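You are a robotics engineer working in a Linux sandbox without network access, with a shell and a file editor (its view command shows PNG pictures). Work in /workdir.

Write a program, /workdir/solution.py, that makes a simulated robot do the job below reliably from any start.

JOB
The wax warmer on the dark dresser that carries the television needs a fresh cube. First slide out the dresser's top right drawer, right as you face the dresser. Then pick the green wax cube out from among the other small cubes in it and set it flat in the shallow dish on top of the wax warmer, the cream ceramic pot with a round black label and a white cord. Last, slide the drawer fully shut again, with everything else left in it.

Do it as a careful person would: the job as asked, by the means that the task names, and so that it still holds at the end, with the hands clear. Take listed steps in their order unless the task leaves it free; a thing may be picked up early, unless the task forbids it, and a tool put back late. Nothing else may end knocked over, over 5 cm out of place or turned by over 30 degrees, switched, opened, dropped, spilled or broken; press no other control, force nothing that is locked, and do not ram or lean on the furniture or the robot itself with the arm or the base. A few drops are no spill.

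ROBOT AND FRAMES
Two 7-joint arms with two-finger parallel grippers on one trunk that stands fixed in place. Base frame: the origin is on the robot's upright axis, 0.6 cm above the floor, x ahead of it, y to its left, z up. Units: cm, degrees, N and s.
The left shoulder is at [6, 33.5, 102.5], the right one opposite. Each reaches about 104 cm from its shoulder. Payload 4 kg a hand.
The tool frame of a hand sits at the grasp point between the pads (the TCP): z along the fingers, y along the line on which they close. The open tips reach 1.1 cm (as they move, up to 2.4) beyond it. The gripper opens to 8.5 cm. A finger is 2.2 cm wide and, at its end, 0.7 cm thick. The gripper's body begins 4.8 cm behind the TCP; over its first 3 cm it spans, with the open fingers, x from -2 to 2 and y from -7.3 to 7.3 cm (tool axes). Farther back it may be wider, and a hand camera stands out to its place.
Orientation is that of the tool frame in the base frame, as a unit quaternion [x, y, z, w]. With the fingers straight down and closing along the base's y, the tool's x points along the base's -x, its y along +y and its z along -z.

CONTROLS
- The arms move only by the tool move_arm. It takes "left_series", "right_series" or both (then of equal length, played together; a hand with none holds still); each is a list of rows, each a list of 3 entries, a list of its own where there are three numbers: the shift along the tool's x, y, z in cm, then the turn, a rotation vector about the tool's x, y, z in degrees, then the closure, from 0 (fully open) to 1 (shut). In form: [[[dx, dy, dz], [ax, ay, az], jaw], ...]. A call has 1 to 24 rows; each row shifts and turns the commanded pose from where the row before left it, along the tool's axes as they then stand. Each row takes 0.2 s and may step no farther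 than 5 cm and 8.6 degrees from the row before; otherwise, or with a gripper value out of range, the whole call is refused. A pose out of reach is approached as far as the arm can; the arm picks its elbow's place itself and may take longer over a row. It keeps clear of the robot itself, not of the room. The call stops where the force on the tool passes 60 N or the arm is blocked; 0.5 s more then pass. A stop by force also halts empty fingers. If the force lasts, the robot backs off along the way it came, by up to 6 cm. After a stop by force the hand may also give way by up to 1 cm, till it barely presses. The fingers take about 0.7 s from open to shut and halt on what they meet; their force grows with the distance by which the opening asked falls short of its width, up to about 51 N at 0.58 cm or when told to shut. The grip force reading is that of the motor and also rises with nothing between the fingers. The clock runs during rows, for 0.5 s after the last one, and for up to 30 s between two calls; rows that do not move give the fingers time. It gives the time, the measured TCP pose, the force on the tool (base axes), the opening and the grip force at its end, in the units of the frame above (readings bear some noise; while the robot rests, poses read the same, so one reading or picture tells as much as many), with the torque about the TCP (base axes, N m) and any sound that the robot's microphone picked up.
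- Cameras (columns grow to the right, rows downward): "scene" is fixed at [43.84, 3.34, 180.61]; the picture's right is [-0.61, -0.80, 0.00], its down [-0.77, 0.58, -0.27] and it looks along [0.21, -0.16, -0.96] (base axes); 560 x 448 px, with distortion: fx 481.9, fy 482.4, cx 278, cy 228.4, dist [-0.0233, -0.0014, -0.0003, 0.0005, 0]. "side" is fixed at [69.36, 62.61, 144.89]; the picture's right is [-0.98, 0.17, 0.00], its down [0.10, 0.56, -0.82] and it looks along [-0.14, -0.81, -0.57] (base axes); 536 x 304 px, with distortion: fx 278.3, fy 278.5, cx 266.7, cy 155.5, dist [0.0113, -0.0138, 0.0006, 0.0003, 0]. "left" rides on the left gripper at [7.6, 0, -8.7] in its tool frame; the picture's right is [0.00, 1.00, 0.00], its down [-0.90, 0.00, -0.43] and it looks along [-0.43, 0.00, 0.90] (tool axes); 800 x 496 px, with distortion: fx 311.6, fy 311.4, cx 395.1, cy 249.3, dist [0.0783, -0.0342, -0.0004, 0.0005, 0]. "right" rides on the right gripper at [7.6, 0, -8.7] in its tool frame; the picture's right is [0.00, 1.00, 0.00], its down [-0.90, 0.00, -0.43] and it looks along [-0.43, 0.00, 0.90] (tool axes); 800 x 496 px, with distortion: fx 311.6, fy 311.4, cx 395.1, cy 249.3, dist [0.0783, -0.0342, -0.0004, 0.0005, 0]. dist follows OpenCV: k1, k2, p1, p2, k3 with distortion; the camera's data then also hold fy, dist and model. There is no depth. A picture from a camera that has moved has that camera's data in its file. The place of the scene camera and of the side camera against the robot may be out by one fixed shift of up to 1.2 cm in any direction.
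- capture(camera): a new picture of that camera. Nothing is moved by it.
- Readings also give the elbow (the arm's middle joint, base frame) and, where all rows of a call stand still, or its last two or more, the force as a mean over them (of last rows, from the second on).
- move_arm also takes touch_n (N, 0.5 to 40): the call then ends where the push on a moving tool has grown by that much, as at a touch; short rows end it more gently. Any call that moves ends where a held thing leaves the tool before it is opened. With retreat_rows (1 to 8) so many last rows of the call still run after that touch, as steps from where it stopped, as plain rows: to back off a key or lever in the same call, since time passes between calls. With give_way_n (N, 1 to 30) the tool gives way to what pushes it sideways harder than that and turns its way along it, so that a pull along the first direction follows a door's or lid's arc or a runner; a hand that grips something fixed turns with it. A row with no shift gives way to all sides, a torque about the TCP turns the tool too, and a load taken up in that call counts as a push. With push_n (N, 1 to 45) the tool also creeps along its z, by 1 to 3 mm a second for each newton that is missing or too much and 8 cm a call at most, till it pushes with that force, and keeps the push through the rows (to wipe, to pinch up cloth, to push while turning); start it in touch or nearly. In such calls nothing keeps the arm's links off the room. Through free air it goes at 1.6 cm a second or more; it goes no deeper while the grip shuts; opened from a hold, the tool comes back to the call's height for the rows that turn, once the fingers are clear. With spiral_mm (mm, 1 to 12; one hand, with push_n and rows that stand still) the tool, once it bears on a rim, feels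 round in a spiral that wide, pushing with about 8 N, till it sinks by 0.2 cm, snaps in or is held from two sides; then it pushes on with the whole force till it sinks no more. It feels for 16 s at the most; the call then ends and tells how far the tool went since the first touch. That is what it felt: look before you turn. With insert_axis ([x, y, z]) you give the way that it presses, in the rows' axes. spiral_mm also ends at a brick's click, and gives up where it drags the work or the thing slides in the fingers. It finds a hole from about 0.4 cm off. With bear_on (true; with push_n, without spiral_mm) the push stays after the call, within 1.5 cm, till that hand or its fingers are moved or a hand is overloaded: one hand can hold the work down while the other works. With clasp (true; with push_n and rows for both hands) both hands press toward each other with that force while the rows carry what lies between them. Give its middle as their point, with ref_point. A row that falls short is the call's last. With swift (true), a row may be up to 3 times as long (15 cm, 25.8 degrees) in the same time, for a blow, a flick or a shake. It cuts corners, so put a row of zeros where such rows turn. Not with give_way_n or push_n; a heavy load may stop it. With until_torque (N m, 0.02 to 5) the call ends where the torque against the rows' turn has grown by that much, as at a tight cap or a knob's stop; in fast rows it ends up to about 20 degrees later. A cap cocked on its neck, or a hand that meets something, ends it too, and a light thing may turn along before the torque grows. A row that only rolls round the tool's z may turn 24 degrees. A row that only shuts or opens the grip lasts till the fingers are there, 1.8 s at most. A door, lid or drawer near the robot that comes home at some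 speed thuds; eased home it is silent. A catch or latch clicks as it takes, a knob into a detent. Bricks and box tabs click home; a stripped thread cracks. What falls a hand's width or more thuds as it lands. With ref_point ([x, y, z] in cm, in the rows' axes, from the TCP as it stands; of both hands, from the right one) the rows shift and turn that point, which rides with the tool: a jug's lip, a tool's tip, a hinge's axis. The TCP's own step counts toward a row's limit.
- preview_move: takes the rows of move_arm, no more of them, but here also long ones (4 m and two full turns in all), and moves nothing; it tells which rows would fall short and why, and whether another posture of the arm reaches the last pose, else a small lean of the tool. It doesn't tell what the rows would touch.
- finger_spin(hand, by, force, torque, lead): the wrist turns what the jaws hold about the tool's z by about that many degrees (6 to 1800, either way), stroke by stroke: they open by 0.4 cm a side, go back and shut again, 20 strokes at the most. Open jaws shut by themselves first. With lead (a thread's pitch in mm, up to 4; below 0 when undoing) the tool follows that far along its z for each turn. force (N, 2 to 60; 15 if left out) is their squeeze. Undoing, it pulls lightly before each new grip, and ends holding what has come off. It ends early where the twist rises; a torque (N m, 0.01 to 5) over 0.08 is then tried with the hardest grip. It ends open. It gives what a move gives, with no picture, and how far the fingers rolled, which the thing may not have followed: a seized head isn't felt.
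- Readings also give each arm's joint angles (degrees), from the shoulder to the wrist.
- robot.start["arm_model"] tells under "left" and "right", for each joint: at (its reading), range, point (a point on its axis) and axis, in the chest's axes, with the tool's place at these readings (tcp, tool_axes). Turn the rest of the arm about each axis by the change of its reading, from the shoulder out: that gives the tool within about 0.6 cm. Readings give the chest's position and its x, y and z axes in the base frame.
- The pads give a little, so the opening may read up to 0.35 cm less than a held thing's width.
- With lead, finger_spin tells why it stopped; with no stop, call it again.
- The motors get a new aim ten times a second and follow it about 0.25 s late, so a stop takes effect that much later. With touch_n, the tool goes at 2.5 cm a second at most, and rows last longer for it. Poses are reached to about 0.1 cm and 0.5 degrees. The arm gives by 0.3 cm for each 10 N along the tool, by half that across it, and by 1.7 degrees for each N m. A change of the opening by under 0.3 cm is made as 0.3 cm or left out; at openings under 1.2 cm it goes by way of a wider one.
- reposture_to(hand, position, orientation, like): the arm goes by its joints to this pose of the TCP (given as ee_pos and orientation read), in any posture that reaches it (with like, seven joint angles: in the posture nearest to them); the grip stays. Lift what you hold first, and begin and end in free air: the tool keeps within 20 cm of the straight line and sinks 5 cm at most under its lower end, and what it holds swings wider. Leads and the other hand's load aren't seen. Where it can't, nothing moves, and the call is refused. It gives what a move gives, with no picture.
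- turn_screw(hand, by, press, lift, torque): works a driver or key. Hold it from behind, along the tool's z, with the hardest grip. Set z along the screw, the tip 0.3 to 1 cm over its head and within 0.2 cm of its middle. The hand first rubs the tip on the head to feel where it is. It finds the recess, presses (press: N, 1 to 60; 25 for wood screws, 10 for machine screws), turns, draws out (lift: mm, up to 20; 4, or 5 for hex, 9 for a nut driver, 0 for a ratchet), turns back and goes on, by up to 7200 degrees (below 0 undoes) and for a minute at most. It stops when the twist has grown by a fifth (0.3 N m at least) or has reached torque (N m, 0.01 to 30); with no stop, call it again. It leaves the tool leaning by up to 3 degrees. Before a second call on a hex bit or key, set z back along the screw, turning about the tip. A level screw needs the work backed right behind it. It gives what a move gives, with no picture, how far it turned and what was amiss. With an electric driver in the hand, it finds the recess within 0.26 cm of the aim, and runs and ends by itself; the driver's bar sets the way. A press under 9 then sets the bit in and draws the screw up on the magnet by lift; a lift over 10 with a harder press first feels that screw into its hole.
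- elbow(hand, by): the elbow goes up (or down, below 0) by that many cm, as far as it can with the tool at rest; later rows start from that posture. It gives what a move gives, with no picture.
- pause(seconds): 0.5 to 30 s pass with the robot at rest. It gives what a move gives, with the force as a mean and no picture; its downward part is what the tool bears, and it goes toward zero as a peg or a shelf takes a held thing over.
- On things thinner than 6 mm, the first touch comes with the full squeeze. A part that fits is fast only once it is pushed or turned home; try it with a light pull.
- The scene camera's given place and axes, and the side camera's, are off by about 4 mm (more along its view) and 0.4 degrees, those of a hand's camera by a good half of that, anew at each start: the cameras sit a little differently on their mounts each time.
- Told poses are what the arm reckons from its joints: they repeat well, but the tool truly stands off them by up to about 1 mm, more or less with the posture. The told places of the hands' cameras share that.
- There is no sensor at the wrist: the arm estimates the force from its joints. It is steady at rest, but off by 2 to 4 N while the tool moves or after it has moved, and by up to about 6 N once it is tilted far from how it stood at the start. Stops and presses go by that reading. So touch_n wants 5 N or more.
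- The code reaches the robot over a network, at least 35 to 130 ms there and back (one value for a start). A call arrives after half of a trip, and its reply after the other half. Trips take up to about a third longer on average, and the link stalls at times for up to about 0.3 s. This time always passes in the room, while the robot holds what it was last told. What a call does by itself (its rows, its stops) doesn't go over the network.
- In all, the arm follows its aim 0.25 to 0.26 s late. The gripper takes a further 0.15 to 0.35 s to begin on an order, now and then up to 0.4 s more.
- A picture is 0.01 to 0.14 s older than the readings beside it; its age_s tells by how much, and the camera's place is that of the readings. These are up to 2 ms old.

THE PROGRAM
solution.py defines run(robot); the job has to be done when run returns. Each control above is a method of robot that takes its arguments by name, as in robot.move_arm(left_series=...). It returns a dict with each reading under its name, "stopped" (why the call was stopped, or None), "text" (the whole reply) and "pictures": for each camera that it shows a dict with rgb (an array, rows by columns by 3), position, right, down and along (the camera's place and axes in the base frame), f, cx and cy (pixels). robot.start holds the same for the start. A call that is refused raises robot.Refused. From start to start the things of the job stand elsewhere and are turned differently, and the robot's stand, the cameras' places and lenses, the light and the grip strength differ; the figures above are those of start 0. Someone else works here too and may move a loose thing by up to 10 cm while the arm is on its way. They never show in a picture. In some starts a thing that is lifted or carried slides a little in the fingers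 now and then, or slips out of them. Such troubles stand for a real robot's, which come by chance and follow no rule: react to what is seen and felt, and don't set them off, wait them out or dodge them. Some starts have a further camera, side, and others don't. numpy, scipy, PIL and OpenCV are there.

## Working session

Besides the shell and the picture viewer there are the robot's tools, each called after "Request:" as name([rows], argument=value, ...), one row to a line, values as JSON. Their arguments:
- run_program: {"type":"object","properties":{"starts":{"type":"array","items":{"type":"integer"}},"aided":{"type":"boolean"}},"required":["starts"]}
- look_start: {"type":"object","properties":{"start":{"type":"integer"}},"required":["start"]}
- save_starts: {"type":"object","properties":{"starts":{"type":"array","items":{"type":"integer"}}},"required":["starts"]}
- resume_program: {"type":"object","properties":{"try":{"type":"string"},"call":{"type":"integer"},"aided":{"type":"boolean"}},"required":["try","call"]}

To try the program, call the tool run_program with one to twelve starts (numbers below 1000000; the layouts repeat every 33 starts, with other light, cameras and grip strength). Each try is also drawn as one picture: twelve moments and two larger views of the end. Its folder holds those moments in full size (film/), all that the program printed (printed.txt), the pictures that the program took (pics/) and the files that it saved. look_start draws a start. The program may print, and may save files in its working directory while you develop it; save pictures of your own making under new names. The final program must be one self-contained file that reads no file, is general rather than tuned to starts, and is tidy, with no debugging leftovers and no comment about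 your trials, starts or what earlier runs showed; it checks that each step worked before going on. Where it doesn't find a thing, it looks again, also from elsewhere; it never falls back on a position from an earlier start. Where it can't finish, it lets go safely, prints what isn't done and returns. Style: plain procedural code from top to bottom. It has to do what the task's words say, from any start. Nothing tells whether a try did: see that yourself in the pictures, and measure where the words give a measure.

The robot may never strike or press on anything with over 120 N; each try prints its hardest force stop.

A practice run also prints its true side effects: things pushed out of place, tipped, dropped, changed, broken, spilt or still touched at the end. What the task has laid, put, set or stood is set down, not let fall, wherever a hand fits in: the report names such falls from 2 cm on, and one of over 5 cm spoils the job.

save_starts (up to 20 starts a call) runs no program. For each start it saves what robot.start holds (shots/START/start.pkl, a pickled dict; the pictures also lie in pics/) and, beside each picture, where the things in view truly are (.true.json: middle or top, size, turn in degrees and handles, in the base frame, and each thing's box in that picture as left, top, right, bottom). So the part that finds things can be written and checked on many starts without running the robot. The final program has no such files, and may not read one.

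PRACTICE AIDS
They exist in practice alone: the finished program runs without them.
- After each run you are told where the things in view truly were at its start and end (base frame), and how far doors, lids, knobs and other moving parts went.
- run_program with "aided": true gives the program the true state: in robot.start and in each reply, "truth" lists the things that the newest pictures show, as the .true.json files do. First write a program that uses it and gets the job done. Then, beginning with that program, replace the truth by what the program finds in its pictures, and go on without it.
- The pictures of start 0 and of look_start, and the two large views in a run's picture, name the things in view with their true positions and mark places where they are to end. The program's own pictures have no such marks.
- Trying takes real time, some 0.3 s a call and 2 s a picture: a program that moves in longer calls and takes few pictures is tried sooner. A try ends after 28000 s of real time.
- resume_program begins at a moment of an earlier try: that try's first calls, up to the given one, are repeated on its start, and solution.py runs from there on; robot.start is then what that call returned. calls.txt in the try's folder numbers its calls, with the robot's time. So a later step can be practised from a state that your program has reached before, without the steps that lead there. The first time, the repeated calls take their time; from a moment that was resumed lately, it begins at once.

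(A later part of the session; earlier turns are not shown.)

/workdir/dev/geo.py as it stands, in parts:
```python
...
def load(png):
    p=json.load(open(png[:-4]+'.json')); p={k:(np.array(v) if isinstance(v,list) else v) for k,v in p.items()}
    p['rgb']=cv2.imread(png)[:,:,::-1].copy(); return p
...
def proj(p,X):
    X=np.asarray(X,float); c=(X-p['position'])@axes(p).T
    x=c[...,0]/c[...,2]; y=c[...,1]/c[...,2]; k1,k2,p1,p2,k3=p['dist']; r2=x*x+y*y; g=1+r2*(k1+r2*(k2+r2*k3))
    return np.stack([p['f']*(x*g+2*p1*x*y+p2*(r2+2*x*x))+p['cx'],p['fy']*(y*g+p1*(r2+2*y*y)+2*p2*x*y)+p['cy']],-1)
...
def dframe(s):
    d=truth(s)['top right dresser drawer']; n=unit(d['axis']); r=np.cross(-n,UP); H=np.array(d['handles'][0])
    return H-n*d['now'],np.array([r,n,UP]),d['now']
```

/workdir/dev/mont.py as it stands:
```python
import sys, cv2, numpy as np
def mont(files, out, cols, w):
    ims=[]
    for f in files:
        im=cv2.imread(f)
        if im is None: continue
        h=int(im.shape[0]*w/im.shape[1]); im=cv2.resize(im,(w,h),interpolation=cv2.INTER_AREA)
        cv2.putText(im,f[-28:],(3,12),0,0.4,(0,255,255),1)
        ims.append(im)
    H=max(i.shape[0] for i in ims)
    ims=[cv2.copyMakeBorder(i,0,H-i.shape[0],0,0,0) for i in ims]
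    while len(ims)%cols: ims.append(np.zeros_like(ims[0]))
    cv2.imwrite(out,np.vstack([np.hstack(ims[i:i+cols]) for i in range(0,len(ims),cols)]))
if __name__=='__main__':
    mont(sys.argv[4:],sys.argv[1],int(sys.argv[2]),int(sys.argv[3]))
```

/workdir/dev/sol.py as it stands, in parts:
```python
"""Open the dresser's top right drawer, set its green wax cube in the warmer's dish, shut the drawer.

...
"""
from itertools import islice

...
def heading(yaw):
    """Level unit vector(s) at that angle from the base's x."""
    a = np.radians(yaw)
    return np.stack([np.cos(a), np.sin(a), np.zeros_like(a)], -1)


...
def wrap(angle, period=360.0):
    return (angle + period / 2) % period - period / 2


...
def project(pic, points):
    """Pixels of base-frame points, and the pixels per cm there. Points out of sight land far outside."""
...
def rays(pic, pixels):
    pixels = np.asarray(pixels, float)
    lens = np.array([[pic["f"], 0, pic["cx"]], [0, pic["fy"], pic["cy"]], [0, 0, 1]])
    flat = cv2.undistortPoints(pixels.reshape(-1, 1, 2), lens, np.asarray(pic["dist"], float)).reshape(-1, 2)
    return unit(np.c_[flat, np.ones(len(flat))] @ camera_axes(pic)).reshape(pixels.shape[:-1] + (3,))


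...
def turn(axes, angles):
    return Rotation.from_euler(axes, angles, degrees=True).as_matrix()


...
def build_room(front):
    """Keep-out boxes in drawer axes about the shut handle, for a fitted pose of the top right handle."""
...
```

```bash
cd /workdir/dev; cat > t12.py <<'E'
from geo import *
import sys,os
for run in sys.argv[1:]:
    run=os.path.basename(run)
    s=int(run.split('start')[1])%33; H0,F,now=dframe(s)
    S=pickle.load(open(f'../runs/{run}/shots.pkl','rb'))
    yaw0=np.degrees(np.arctan2(F[0,1],F[0,0]))
    seen={}
    for sh in S[4:]:
        d=[t for t in sh['truth'] if t['name']=='top right dresser drawer']
        if d: out=d[0]['now']
        for t in sh['truth']:
            if t['name'] in('wax cube','cased model car','rolled belt','glasses case'):
                seen.setdefault(t['name'][:5],set()).add(tuple((F@(np.array(t['centre'])-H0)-[0,out,0]).round(1)[:2].tolist()+[round((t['yaw']-yaw0+45)%90-45)]))
    print(run, ' '.join(k+str(sorted(v)).replace(' ','') for k,v in seen.items()))
E
python t12.py ../runs/010_* ; python mont.py m1.png 3 660 $(for r in ../runs/010_*; do ls $r/pics/*right.png | sed -n 2p; done | head -9)
```

```text
010_start11 wax c[(16.2,-18.8,25),(23.6,-10.0,-1),(23.8,-14.6,17),(28.2,-14.5,26)] cased[(-14.3,-12.2,-1),(-1.3,-12.1,-1),(11.7,-12.1,-1)] glass[(23.3,-31.5,-1)] rolle[(7.3,-31.6,-1)]
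010_start12 wax c[(11.6,-22.5,34),(22.8,-14.8,19),(22.8,-10.3,1),(27.2,-14.8,28)] cased[(-15.2,-12.0,1),(-2.2,-12.1,1),(10.7,-12.2,1)] glass[(23.2,-31.8,1)] rolle[(7.2,-31.7,1)]
010_start13 wax c[(11.0,-18.4,40),(20.7,-14.5,18),(20.7,-10.0,0),(25.2,-14.5,27)] cased[(-17.3,-12.1,0),(-4.3,-12.0,0),(8.6,-12.0,0)] rolle[(7.2,-31.6,0)] glass[(23.3,-31.4,0)]
010_start2 wax c[(19.9,-14.5,18),(20.0,-10.0,0),(21.0,-20.2,32),(24.4,-14.5,27)] cased[(-18.1,-12.2,0),(-5.1,-12.1,0),(7.9,-12.1,0)] rolle[(7.3,-31.6,0)] glass[(23.3,-31.5,0)]
010_start4 wax c[(15.1,-13.2,-1),(15.2,-17.6,17),(19.7,-17.6,26),(26.9,-18.6,-10)] cased[(-22.9,-15.3,-1),(-9.8,-15.3,-1),(3.2,-15.2,-1)] glass[(23.2,-31.5,-1)] rolle[(7.2,-31.7,-1)]
010_start5 wax c[(22.1,-20.5,5),(26.0,-10.1,0),(26.1,-14.5,18),(30.5,-14.5,27)] cased[(-11.9,-12.1,0),(1.1,-12.1,0),(14.1,-12.1,0)] glass[(23.2,-31.5,0)] rolle[(7.2,-31.6,0)]
010_start6 wax c[(16.1,-23.3,-5),(23.7,-14.5,18),(23.7,-10.1,0),(28.2,-14.5,27)] cased[(-14.3,-12.1,0),(-1.3,-12.1,0),(11.8,-12.1,0)] rolle[(7.3,-31.6,0)] glass[(23.3,-31.6,0)]
010_start7 wax c[(15.3,-20.2,18),(15.3,-15.7,0),(19.7,-20.2,27),(21.2,-13.1,7)] cased[(-22.8,-17.7,0),(-9.8,-17.6,0),(3.3,-17.7,0)] rolle[(7.2,-31.6,0)] glass[(23.2,-31.7,0)]
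010_start8 wax c[(25.3,-19.8,34),(26.2,-14.5,18),(26.2,-10.1,0),(30.7,-14.5,27)] cased[(-11.8,-12.0,0),(1.3,-12.1,0),(14.2,-12.1,0)] glass[(23.3,-31.5,0)] rolle[(7.3,-31.6,0)]
010_start9 wax c[(17.2,-19.4,23),(18.7,-14.6,18),(18.7,-10.1,0),(23.2,-14.5,27)] cased[(-19.4,-12.0,0),(-6.4,-12.1,0),(6.7,-12.1,0)] glass[(23.3,-31.6,0)] rolle[(7.2,-31.6,0)]
```

View /workdir/dev/m1.png

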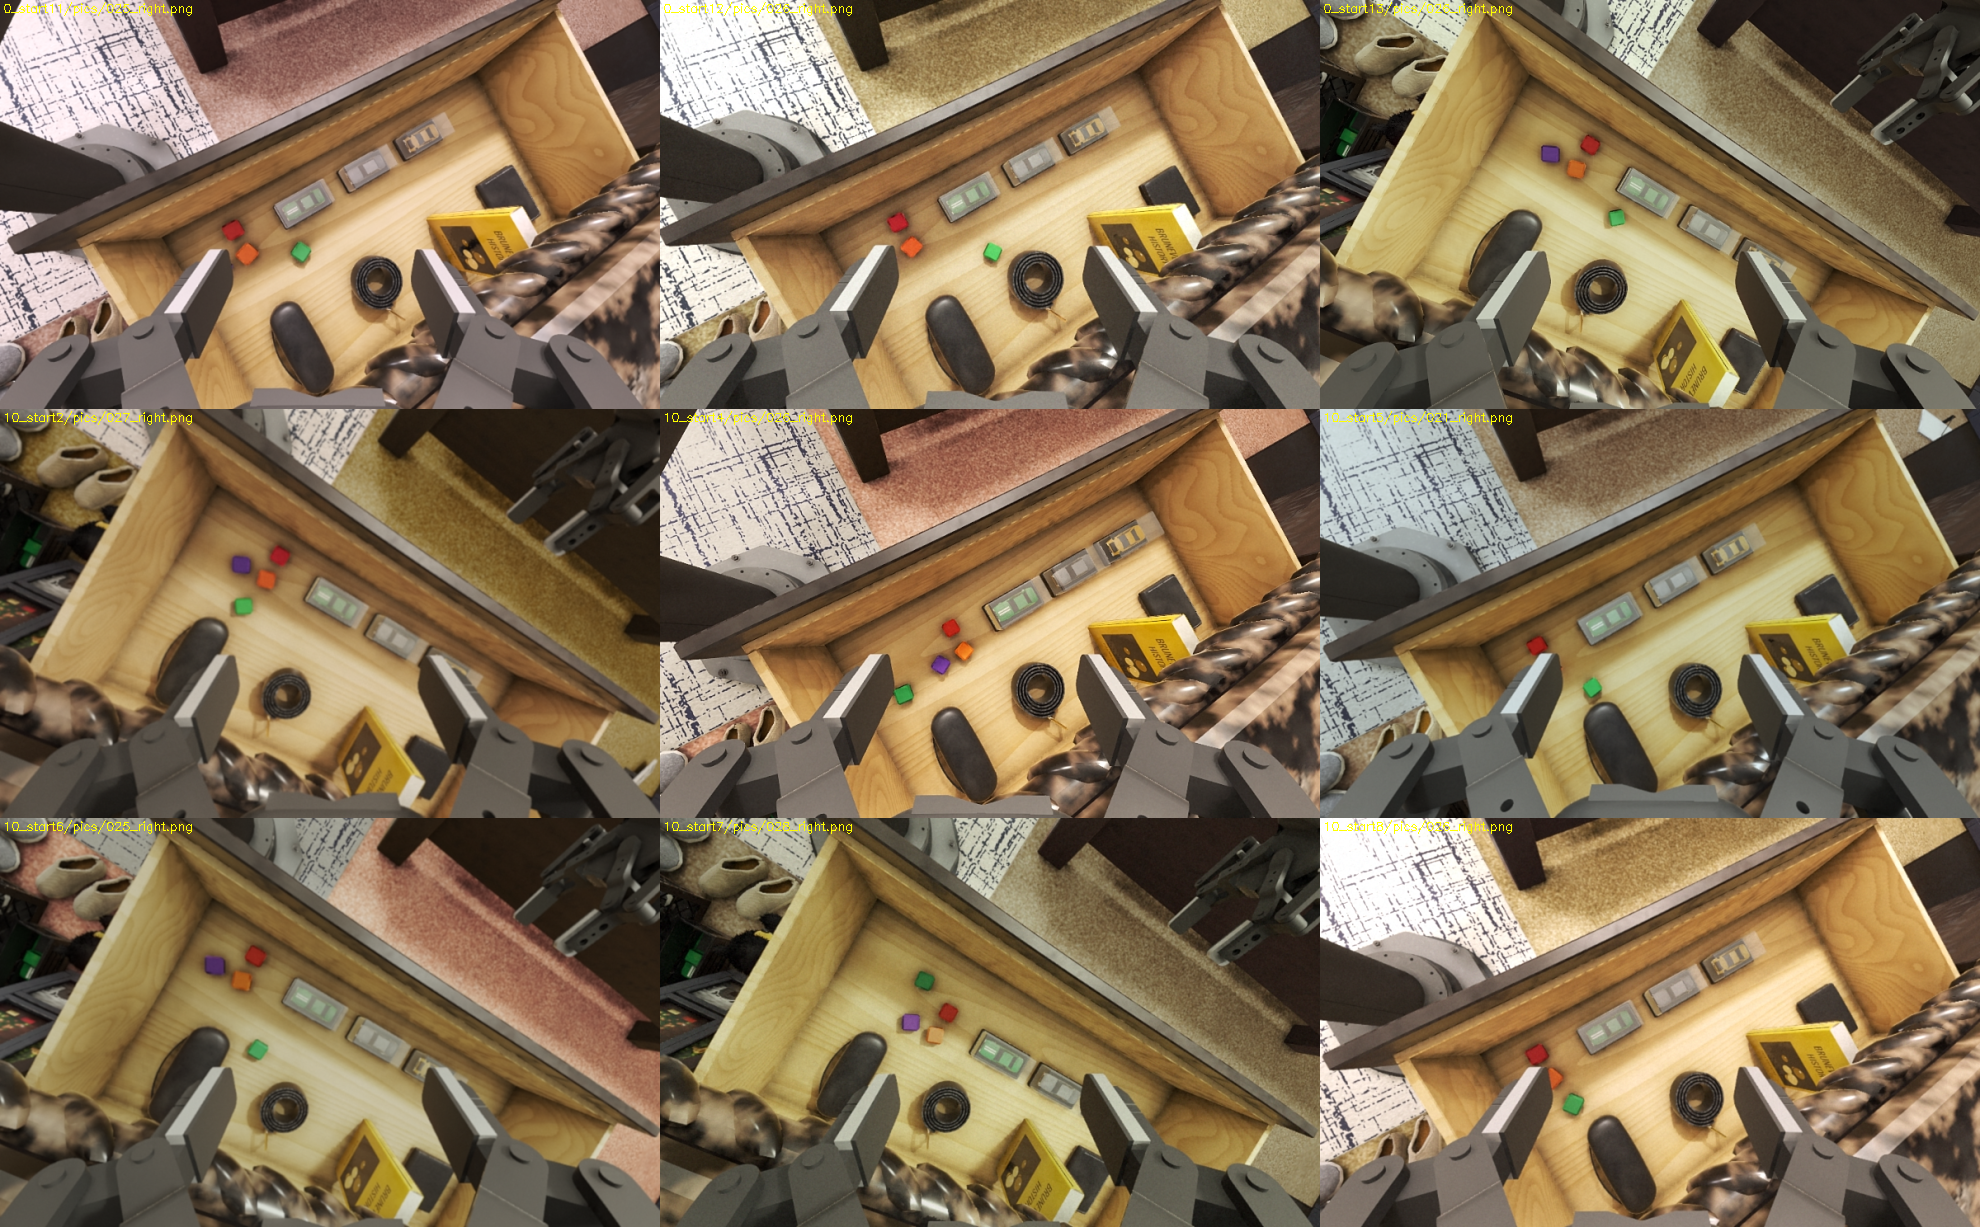

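```bash
cd /workdir/dev; cat > data.py <<'E'
from geo import *
import os
def getrun(run):
    run=os.path.basename(run.rstrip('/')); s=int(run.split('start')[1])
    S=pickle.load(open(f'/workdir/runs/{run}/shots.pkl','rb'))
    files=[f for f in sorted(glob.glob(f'/workdir/runs/{run}/pics/*.png')) if not os.path.basename(f).startswith('000')]
    assert len(files)==len(S),(len(files),len(S))
    pics=[load(f) for f in files]
    return s,pics,S
def named(S,name): return [t for sh in S for t in (sh['truth'] or []) if t['name']==name]
def true_front(S):
    d=named(S,'top right dresser drawer')[-1]
    return np.r_[d['handles'][0],np.degrees(np.arctan2(d['axis'][1],d['axis'][0])),d['now']]
RUNS=sorted(glob.glob('/workdir/runs/009_*')+glob.glob('/workdir/runs/010_*'))
E
cat > t13.py <<'E'
from data import *
rows=[]
for run in RUNS:
    s,pics,S=getrun(run); c=named(S[4:],'wax cube')[0]
    row=[]
    for p in pics[4:6]:
        u,v=proj(p,c['centre']).astype(int)
        im=cv2.copyMakeBorder(p['rgb'],60,60,60,60,0)[v+20:v+100,u+20:u+100]
        if im.shape[:2]!=(80,80): im=np.zeros((80,80,3),np.uint8)
        f=cv2.GaussianBlur(im.astype(np.float32),(0,0),0.7)
        g=(f[...,1]-np.maximum(f[...,0],f[...,2]))/(f[...,1]+10)
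        row+=[im[...,::-1],cv2.applyColorMap(np.clip((g+0.3)*255,0,255).astype(np.uint8),cv2.COLORMAP_JET)]
    rows.append(cv2.resize(np.hstack(row),None,fx=2.4,fy=2.4,interpolation=cv2.INTER_NEAREST))
    print(s,c['size'],p['rgb'][v,u] if 0<v<496 else None)
cv2.imwrite('m1.png',np.hstack([np.vstack(rows[:6]),np.vstack(rows[6:])]))
E
python t13.py; grep -h "w 1\.[12]" ../runs/010_*/moves.txt | awk '{print $1,$6,$7,$8,$9,$10,$11,$12,$13}' | head -30
```

```text
10 [2.7, 2.7, 1.7] [43 82 36]
3 [2.7, 2.7, 1.9] [ 76 160  76]
11 [2.7, 2.7, 1.9] [ 66 149  79]
12 [2.6, 2.6, 1.8] [ 75 186  86]
13 [2.5, 2.5, 1.7] [ 76 182  87]
2 [2.6, 2.6, 1.7] [ 62 152  67]
4 [2.5, 2.5, 1.8] [ 55 163  73]
5 [2.5, 2.5, 1.9] [ 58 189  89]
6 [2.7, 2.7, 1.9] [ 67 161  87]
7 [2.7, 2.7, 1.9] [ 48 104  54]
8 [2.7, 2.7, 1.9] [ 62 143  69]
9 [2.8, 2.8, 1.7] [ 74 168  88]
26.6 F [1.3, 0.9, 0.3] w 1.23 90.8 J
31.4 F [7.4, -6.6, -3.4] w 1.23 90.6 J
28.0 ] F [-3.0, 2.0, 0.9] w 1.25 46.7
33.6 F [-3.2, 1.8, -0.2] w 1.25 46.8 J
27.9 F [-1.0, -0.1, 0.8] w 1.25 39.6 J
33.3 F [2.8, -5.5, 2.3] w 1.25 39.8 J
27.7 ] F [-2.5, -1.1, -1.7] w 1.25 54.7
32.9 F [0.0, -0.8, -1.2] w 1.25 54.4 J
30.3 F [2.0, 0.9, 0.2] w 1.25 98.2 J
35.3 F [-0.1, -7.0, -5.2] w 1.25 97.5 J
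18.1 F [-3.5, -1.8, 1.8] w 1.23 59.0 J
23.5 ] F [3.0, -5.4, -3.9] w 1.23 58.3
26.2 F [-0.3, 0.9, 1.3] w 1.22 91.4 J
31.6 F [10.1, -5.2, -0.6] w 1.22 91.5 J
28.1 ] F [-3.3, 0.8, 3.3] w 1.24 59.5
32.9 F [2.3, -3.7, -4.6] w 1.24 60.1 J
28.9 F [3.3, -0.5, 1.1] w 1.24 45.0 J
33.9 F [7.9, -6.6, -6.1] w 1.24 45.0 J
26.8 F [-0.3, 0.8, 2.3] w 1.24 44.1 J
32.2 F [5.0, -5.5, 2.0] w 1.24 43.9 J
```

View /workdir/dev/m1.png

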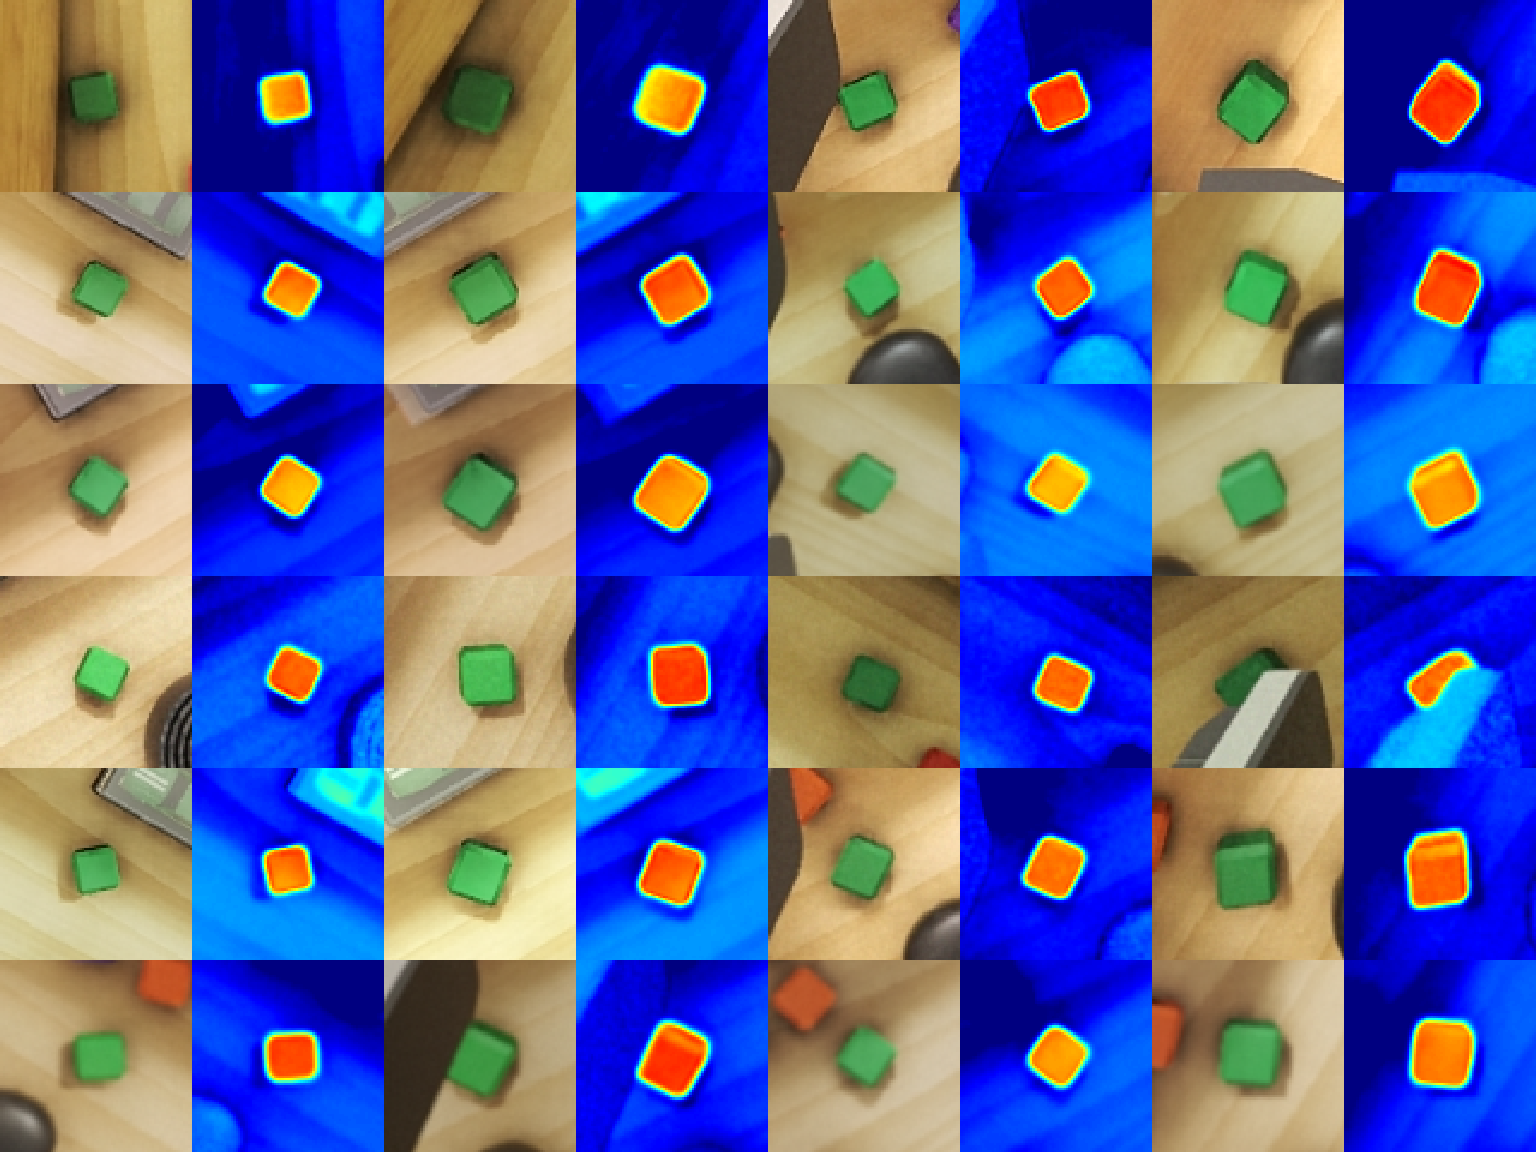

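```bash
cd /workdir/dev; cat > p_cube.py <<'E'


# ---------------------------------------------------------------- the green cube and what lies around it

CORNERS = np.array([(x, y, z) for x in (-1, 1) for y in (-1, 1) for z in (-1, 1)], float)
BEVEL = 0.3
OUTLINE_WAYS = heading(np.arange(0, 360, 10.0))[:, :2]


def green_patches(pic):
    """The pixels of each strongly green patch; the model car in its case is too pale to count."""
    rgb = cv2.GaussianBlur(pic["rgb"].astype(np.float32), (0, 0), 0.7)
    green = (rgb[..., 1] - rgb[..., [0, 2]].max(2)) / (rgb[..., 1] + 10)
    count, labels, stats, _ = cv2.connectedComponentsWithStats((green > 0.19).astype(np.uint8))
    patches = [np.argwhere(labels == i)[:, ::-1] for i in range(1, count) if stats[i, 4] >= 30]
    return [patch for patch in patches if np.median(green[patch[:, 1], patch[:, 0]]) > 0.26]


def patch_at(pic, patches, point, within):
    """The patch of a cube's size that shows nearest to the point and within that many cm of it, or None."""
    pixel, scale = project(pic, point)
    near = [(np.linalg.norm(patch.mean(0) - pixel) / scale, i) for i, patch in enumerate(patches)
            if 1.2 < np.sqrt(len(patch)) / scale < 4.6]
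    return patches[min(near)[1]] if near and min(near)[0] < within else None


def spot_cube(room, pics):
    """Rough middle of a cube-sized green thing that two of the pictures show in the drawer or on the dresser."""
    seen = [(pic, green_patches(pic)) for pic in pics]
    sights = [(pic["position"], rays(pic, patch.mean(0))) for pic, patches in seen for patch in patches]
    best, most = None, 0.0
    for (a, ray_a), (b, ray_b) in combinations(sights, 2):
        if np.linalg.norm(a - b) < 3 or ray_a @ ray_b > 0.995:
            continue
        along = np.linalg.lstsq(np.c_[ray_a, -ray_b], b - a, rcond=None)[0]
        point = (a + along[0] * ray_a + b + along[1] * ray_b) / 2
        right, out, up = room["axes"] @ (point - room["origin"])
        patches = [(pic, patch_at(pic, patches, point, 1.2)) for pic, patches in seen]
        areas = [len(patch) / project(pic, point)[1] ** 2 for pic, patch in patches if patch is not None]
        if len(areas) >= 2 and sum(areas) > most and -60 < right < 40 and -35 < out < room["out"] and -10 < up < 40:
            best, most = point, sum(areas)
    return best


def cube_size(side, height, upright):
    return np.array([side, height, side] if upright else [side, side, height])


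def outline_misses(pic, patch, centre, yaw, size):
    """By how many cm a bevelled box's outline stands out beyond the patch, all the way round."""
    corners, scale = project(pic, centre + (CORNERS * (size / 2 - BEVEL)) @ turn("z", yaw).T)
    model = (corners @ OUTLINE_WAYS.T).max(0) + BEVEL * scale.mean()
    return (model - (patch @ OUTLINE_WAYS.T).max(0) - 0.4) / scale.mean()


def fit_cube(pics, rough):
    """The cube near that point, from two or more pictures, or None. It may lie flat or stand upright on an edge face."""
    seen = [(pic, patch_at(pic, green_patches(pic), rough, 2.0)) for pic in pics]
    seen = [(pic, patch) for pic, patch in seen if patch is not None]
    if len(seen) < 2:
        return None

    def misses(p, upright):
        size = cube_size(p[4], p[5], upright)
        return np.concatenate([outline_misses(pic, patch, p[:3], p[3], size) for pic, patch in seen]
                              + [[0.6 * (p[4] - 2.6), 1.5 * (p[5] - 0.69 * p[4])]])

    fits = [(least_squares(misses, np.r_[rough, yaw, 2.6, 1.8], args=(upright,), loss="soft_l1", f_scale=0.08,
                           x_scale=[1, 1, 1, 20, 1, 1], max_nfev=25), upright)
            for upright, yaws in ((False, (0, 30, 60)), (True, (0, 45, 90, 135))) for yaw in yaws]
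    fit, upright = min(fits, key=lambda f: f[0].cost * (1.5 if f[1] else 1.0))
    print('   fit', len(seen), ['%.3f' % min(f.cost for f, u in fits if u == v) for v in (False, True)], '%.3f' % np.median(np.abs(fit.fun)))  #DBG
    if not 2.0 < fit.x[4] < 3.4 or np.median(np.abs(fit.fun)) > 0.2:
        return None
    return {"centre": fit.x[:3], "yaw": fit.x[3], "size": cube_size(*fit.x[4:], upright), "upright": upright}
E
sed -i 's/from itertools import islice/from itertools import combinations, islice/' p_head.py
cat p_head.py p_handle.py p_arm.py p_move.py p_cube.py > sol.py
cat > t14.py <<'E'
from data import *
import sol,time
for run in RUNS:
    s,pics,S=getrun(run); c=named(S[4:],'wax cube')[0]
    room=sol.build_room(true_front(S))
    for ps in (pics[4:6],pics[4:]):
        t=time.time()
        r=sol.spot_cube(room,ps)
        if r is None: print(s,'none'); continue
        k=sol.fit_cube(ps,r)
        if k is None: print(s,'nofit',r-c['centre']); continue
        print(s,r-c['centre'],k['centre']-c['centre'],'%.1f'%sol.wrap(k['yaw']-c['yaw'],90),k['size']-c['size'],k['upright'],'%.2f'%(time.time()-t))
E
python t14.py
```

```text
   fit 2 ['0.101', '0.202'] 0.041
10 [-0.16 -0.08  0.94] [-0.15 -0.07  0.79] -2.6 [-0.22 -0.22 -0.  ] False 0.11
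   fit 4 ['1.463', '1.688'] 0.182
10 [-0.22  0.37 -0.4 ] [ 0.05 -0.    0.52] -4.4 [-0.21 -0.21 -0.11] False 0.19
   fit 2 ['0.050', '0.165'] 0.028
3 [ 0.01  0.02 -0.02] [ 0.01  0.03 -0.07] 0.6 [-0.17 -0.17 -0.16] False 0.10
   fit 4 ['0.483', '0.734'] 0.049
3 [ 0.07  0.01 -0.28] [-0.    0.02  0.05] 0.3 [-0.18 -0.18 -0.38] False 0.17
   fit 2 ['0.070', '0.207'] 0.026
11 [-0.01 -0.27  0.49] [-0.01 -0.27  0.45] -0.7 [-0.17 -0.17 -0.17] False 0.08
   fit 4 ['0.474', '0.730'] 0.049
11 [-0.01 -0.27  0.49] [ 0.03 -0.26  0.63] -0.6 [-0.18 -0.18 -0.35] False 0.16
   fit 2 ['0.143', '0.233'] 0.058
12 [0.08 0.12 0.65] [0.07 0.14 0.63] -0.4 [-0.13 -0.13 -0.1 ] False 0.09
   fit 4 ['1.304', '1.459'] 0.097
12 [ 0.25  0.7  -1.21] [0.09 0.13 0.23] -0.3 [-0.15 -0.15 -0.14] False 0.33
   fit 2 ['0.089', '0.194'] 0.030
13 [-0.07 -0.14  0.85] [-0.06 -0.14  0.84] -2.8 [-0.09 -0.09 -0.05] False 0.09
   fit 4 ['0.591', '0.759'] 0.078
13 [0.01 0.27 0.33] [-0.11 -0.03  1.07] 0.7 [-0.1  -0.1  -0.09] False 0.18
   fit 2 ['0.102', '0.247'] 0.037
2 [-0.03  0.03  0.02] [-0.03  0.06  0.09] 1.1 [-0.13 -0.13 -0.01] False 0.09
   fit 4 ['0.379', '0.581'] 0.057
2 [-0.03  0.03  0.02] [0.03 0.11 0.3 ] 0.9 [-0.15 -0.15 -0.06] False 0.20
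   fit 2 ['0.096', '0.268'] 0.041
4 [0.13 0.   0.3 ] [0.13 0.04 0.32] -0.3 [-0.09 -0.09 -0.15] False 0.11
   fit 4 ['0.600', '0.758'] 0.071
4 [ 0.01 -0.08  0.  ] [ 0.08 -0.05  0.1 ] -2.1 [-0.11 -0.11 -0.16] False 0.20
   fit 2 ['0.082', '0.227'] 0.035
5 [0.29 0.22 0.35] [0.29 0.24 0.34] -0.5 [-0.1  -0.1  -0.24] False 0.11
   fit 4 ['1.105', '1.229'] 0.117
5 [ 0.22 -0.   -0.87] [ 0.32 -0.01 -0.16] -0.7 [-0.09 -0.09 -0.23] False 0.24
   fit 2 ['0.152', '0.258'] 0.044
6 [0.05 0.01 0.58] [0.05 0.02 0.55] -1.1 [-0.15 -0.15 -0.15] False 0.09
   fit 5 ['2.473', '2.563'] 0.171
6 [ 0.12 -0.03  0.56] [-0.18  0.12  0.77] -1.4 [-0.32 -0.32 -0.36] False 0.27
   fit 2 ['0.772', '0.928'] 0.100
7 [0.5  0.21 1.81] [0.65 0.1  1.58] -1.2 [-0.36 -0.36 -0.52] False 0.11
   fit 4 ['4.308', '4.431'] 0.261
7 nofit [0.87 0.03 2.16]
   fit 2 ['0.078', '0.186'] 0.036
8 [-0.21 -0.17 -0.09] [-0.2  -0.16 -0.12] 0.0 [-0.16 -0.16 -0.15] False 0.09
   fit 4 ['1.093', '1.211'] 0.122
8 [-0.19 -0.29 -0.99] [-0.22  0.1   0.36] -0.3 [-0.2  -0.2  -0.18] False 0.29
   fit 2 ['0.081', '0.205'] 0.031
9 [-0.03  0.14 -0.23] [-0.03  0.17 -0.2 ] 0.2 [-0.21 -0.21  0.07] False 0.09
   fit 3 ['0.429', '0.541'] 0.090
9 [ 0.08  0.09 -1.04] [ 0.03  0.03 -0.72] 0.0 [-0.23 -0.23  0.04] False 0.15
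```

```bash
cd /workdir/dev; cat > t15.py <<'E'
from data import *
import sol,time
out=[]
for run in RUNS:
    s,pics,S=getrun(run); room=sol.build_room(true_front(S))
    R,N=np.meshgrid(np.arange(-35,35,0.2),np.arange(-10,24,0.2))
    G=room['origin']+np.stack([R,N,np.full_like(R,-7.1)],-1)@room['axes']
    p=pics[4]
    px=sol.project(p,G)[0].astype(np.float32)
    rgb=cv2.GaussianBlur(p['rgb'].astype(np.float32)/255,(0,0),1.0)
    hsv=cv2.cvtColor(rgb,cv2.COLOR_RGB2HSV)
    h=cv2.remap(hsv,px[...,0],px[...,1],cv2.INTER_NEAREST); im=cv2.remap(p['rgb'],px[...,0],px[...,1],cv2.INTER_LINEAR)
    core=h[(R>-25)&(R<30)&(N>3)&(N<20)]
    core=core[core[:,1]>0.2]
    m=np.median(core,0); print(s,m)
    wood=(abs(h[...,0]-m[0])<10)&(h[...,1]>0.45*m[1])&(h[...,1]<0.82)&(h[...,2]>0.3*m[2])
    out.append(np.hstack([im[...,::-1],cv2.applyColorMap(np.clip((h[...,0]-m[0])*5+128,0,255).astype(np.uint8),cv2.COLORMAP_JET),np.dstack([wood*255]*3).astype(np.uint8)]))
cv2.imwrite('m1.png',np.hstack([np.vstack(out[:6]),np.vstack(out[6:])]))
E
python t15.py
```

```text
10 [43.28  0.49  0.79]
3 [36.49  0.4   0.74]
11 [33.8   0.44  0.74]
12 [37.61  0.38  0.79]
13 [44.    0.42  0.69]
2 [37.09  0.43  0.67]
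4 [34.62  0.49  0.71]
5 [43.83  0.46  0.65]
6 [43.52  0.42  0.61]
7 [44.1   0.49  0.64]
8 [36.87  0.43  0.82]
9 [36.85  0.39  0.66]
```

View /workdir/dev/m1.png

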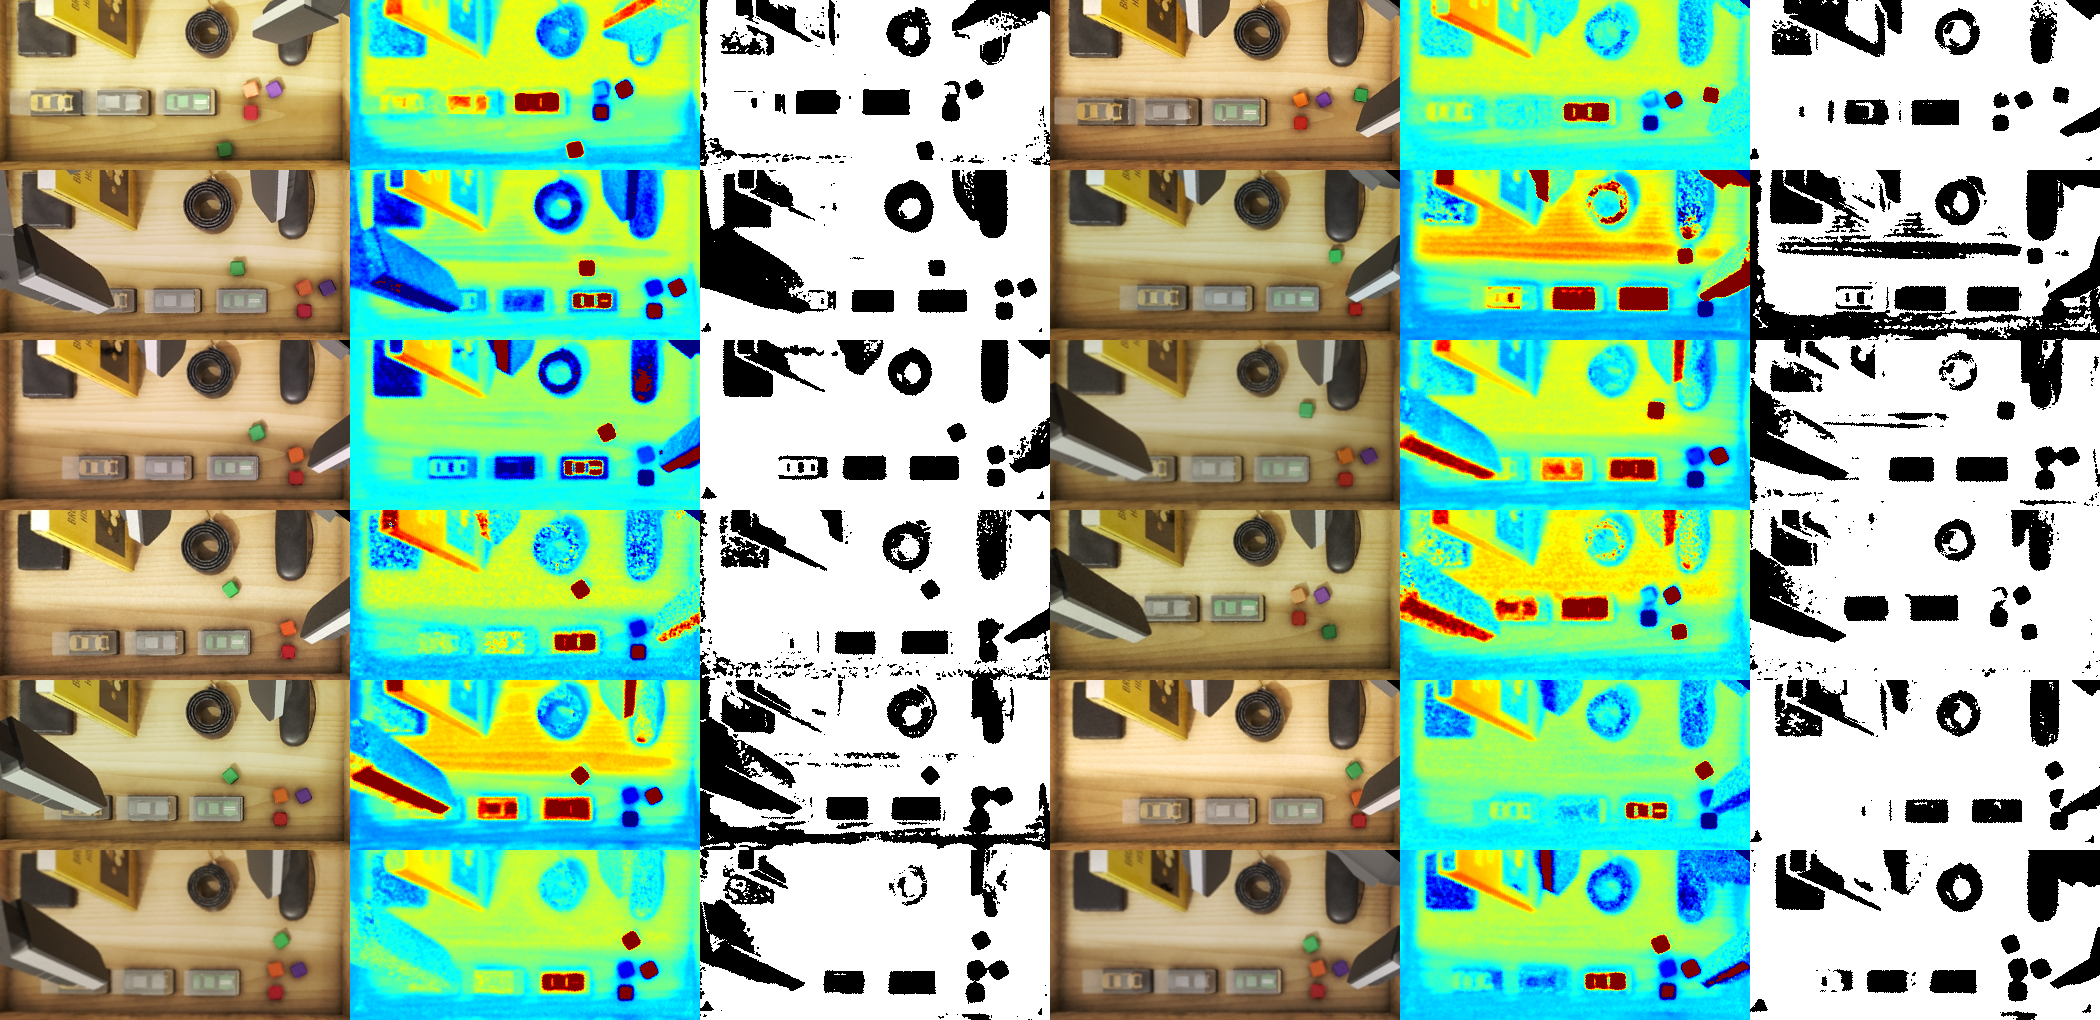

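```bash
cd /workdir/dev; cat > t15.py <<'E'
from data import *
import sol,time
out=[]
for run in RUNS:
    s,pics,S=getrun(run); room=sol.build_room(true_front(S))
    R,N=np.meshgrid(np.arange(-35,35,0.2),np.arange(-10,24,0.2))
    G=room['origin']+np.stack([R,N,np.full_like(R,-7.1)],-1)@room['axes']
    row=[]
    for p in pics[4:6]:
        px=sol.project(p,G)[0].astype(np.float32)
        im=cv2.remap(p['rgb'],px[...,0],px[...,1],cv2.INTER_LINEAR)
        logs=np.log(cv2.GaussianBlur(im.astype(np.float32),(0,0),1.0)+12)
        tones=logs@np.array([[1/0.13,0,0],[-1/0.13,-1/0.27,1/0.45],[0,1/0.27,0]])
        tones=np.clip(16*(tones-np.median(tones,(0,1)))+128,0,255).astype(np.uint8)
        d=np.linalg.norm(tones.astype(float)-cv2.medianBlur(tones,85),axis=2)/16
        if not row: row.append(im[...,::-1])
        row.append(np.dstack([np.where(d>1,0,255-d*120)]*3).astype(np.uint8))
    out.append(np.hstack(row))
cv2.imwrite('m1.png',np.hstack([np.vstack(out[:6]),np.vstack(out[6:])]))
E
python t15.py
```

```text
(no output)
```

View /workdir/dev/m1.png

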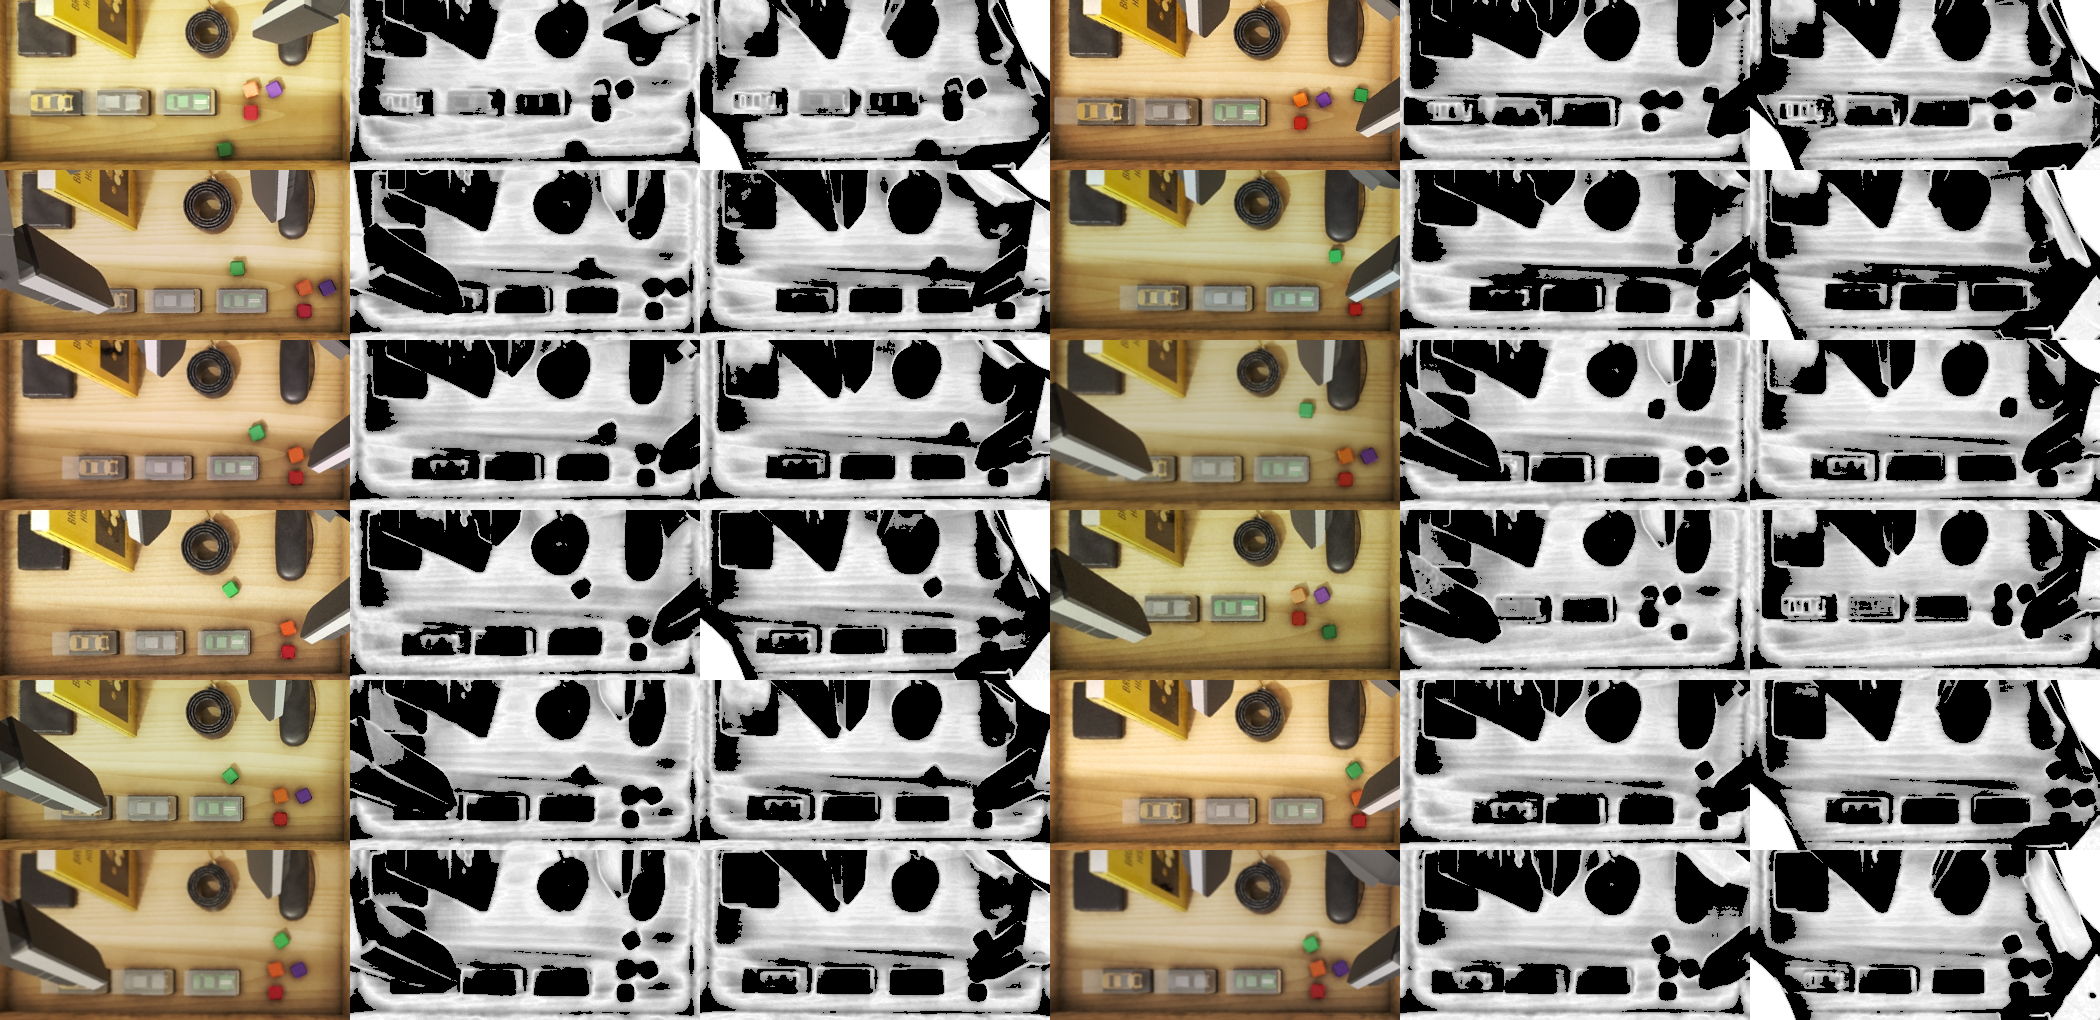

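```bash
cd /workdir/dev; cat > t15.py <<'E'
from data import *
import sol,time
out=[]
for run in RUNS:
    s,pics,S=getrun(run); room=sol.build_room(true_front(S))
    R,N=np.meshgrid(np.arange(-35,35,0.2),np.arange(-10,24,0.2))
    G=room['origin']+np.stack([R,N,np.full_like(R,-7.1)],-1)@room['axes']
    row=[]
    for p in pics[4:6]:
        px=sol.project(p,G)[0].astype(np.float32)
        im=cv2.remap(p['rgb'],px[...,0],px[...,1],cv2.INTER_LINEAR)
        logs=np.log(cv2.GaussianBlur(im.astype(np.float32),(0,0),1.0)+12)
        L=logs[...,1]; tint=(logs[...,[0,2]]-L[...,None])/[0.11,0.17]
        use=(N>2)&(N<21)&(R>-25)&(R<31)&(tint[...,1]<-1.2)
        A=np.stack([np.ones_like(L),L],-1)
        keep=use
        for i in range(4):
            w=np.linalg.lstsq(A[keep],tint[keep],rcond=None)[0]
            d=np.linalg.norm(tint-A@w,axis=2)
            keep=use&(d<np.percentile(d[use],70))
        if not row: row.append(im[...,::-1])
        row.append(np.dstack([np.where(d>1,0,255-d*120)]*3).astype(np.uint8))
    out.append(np.hstack(row))
cv2.imwrite('m1.png',np.hstack([np.vstack(out[:6]),np.vstack(out[6:])]))
E
python t15.py
```

```text
(no output)
```

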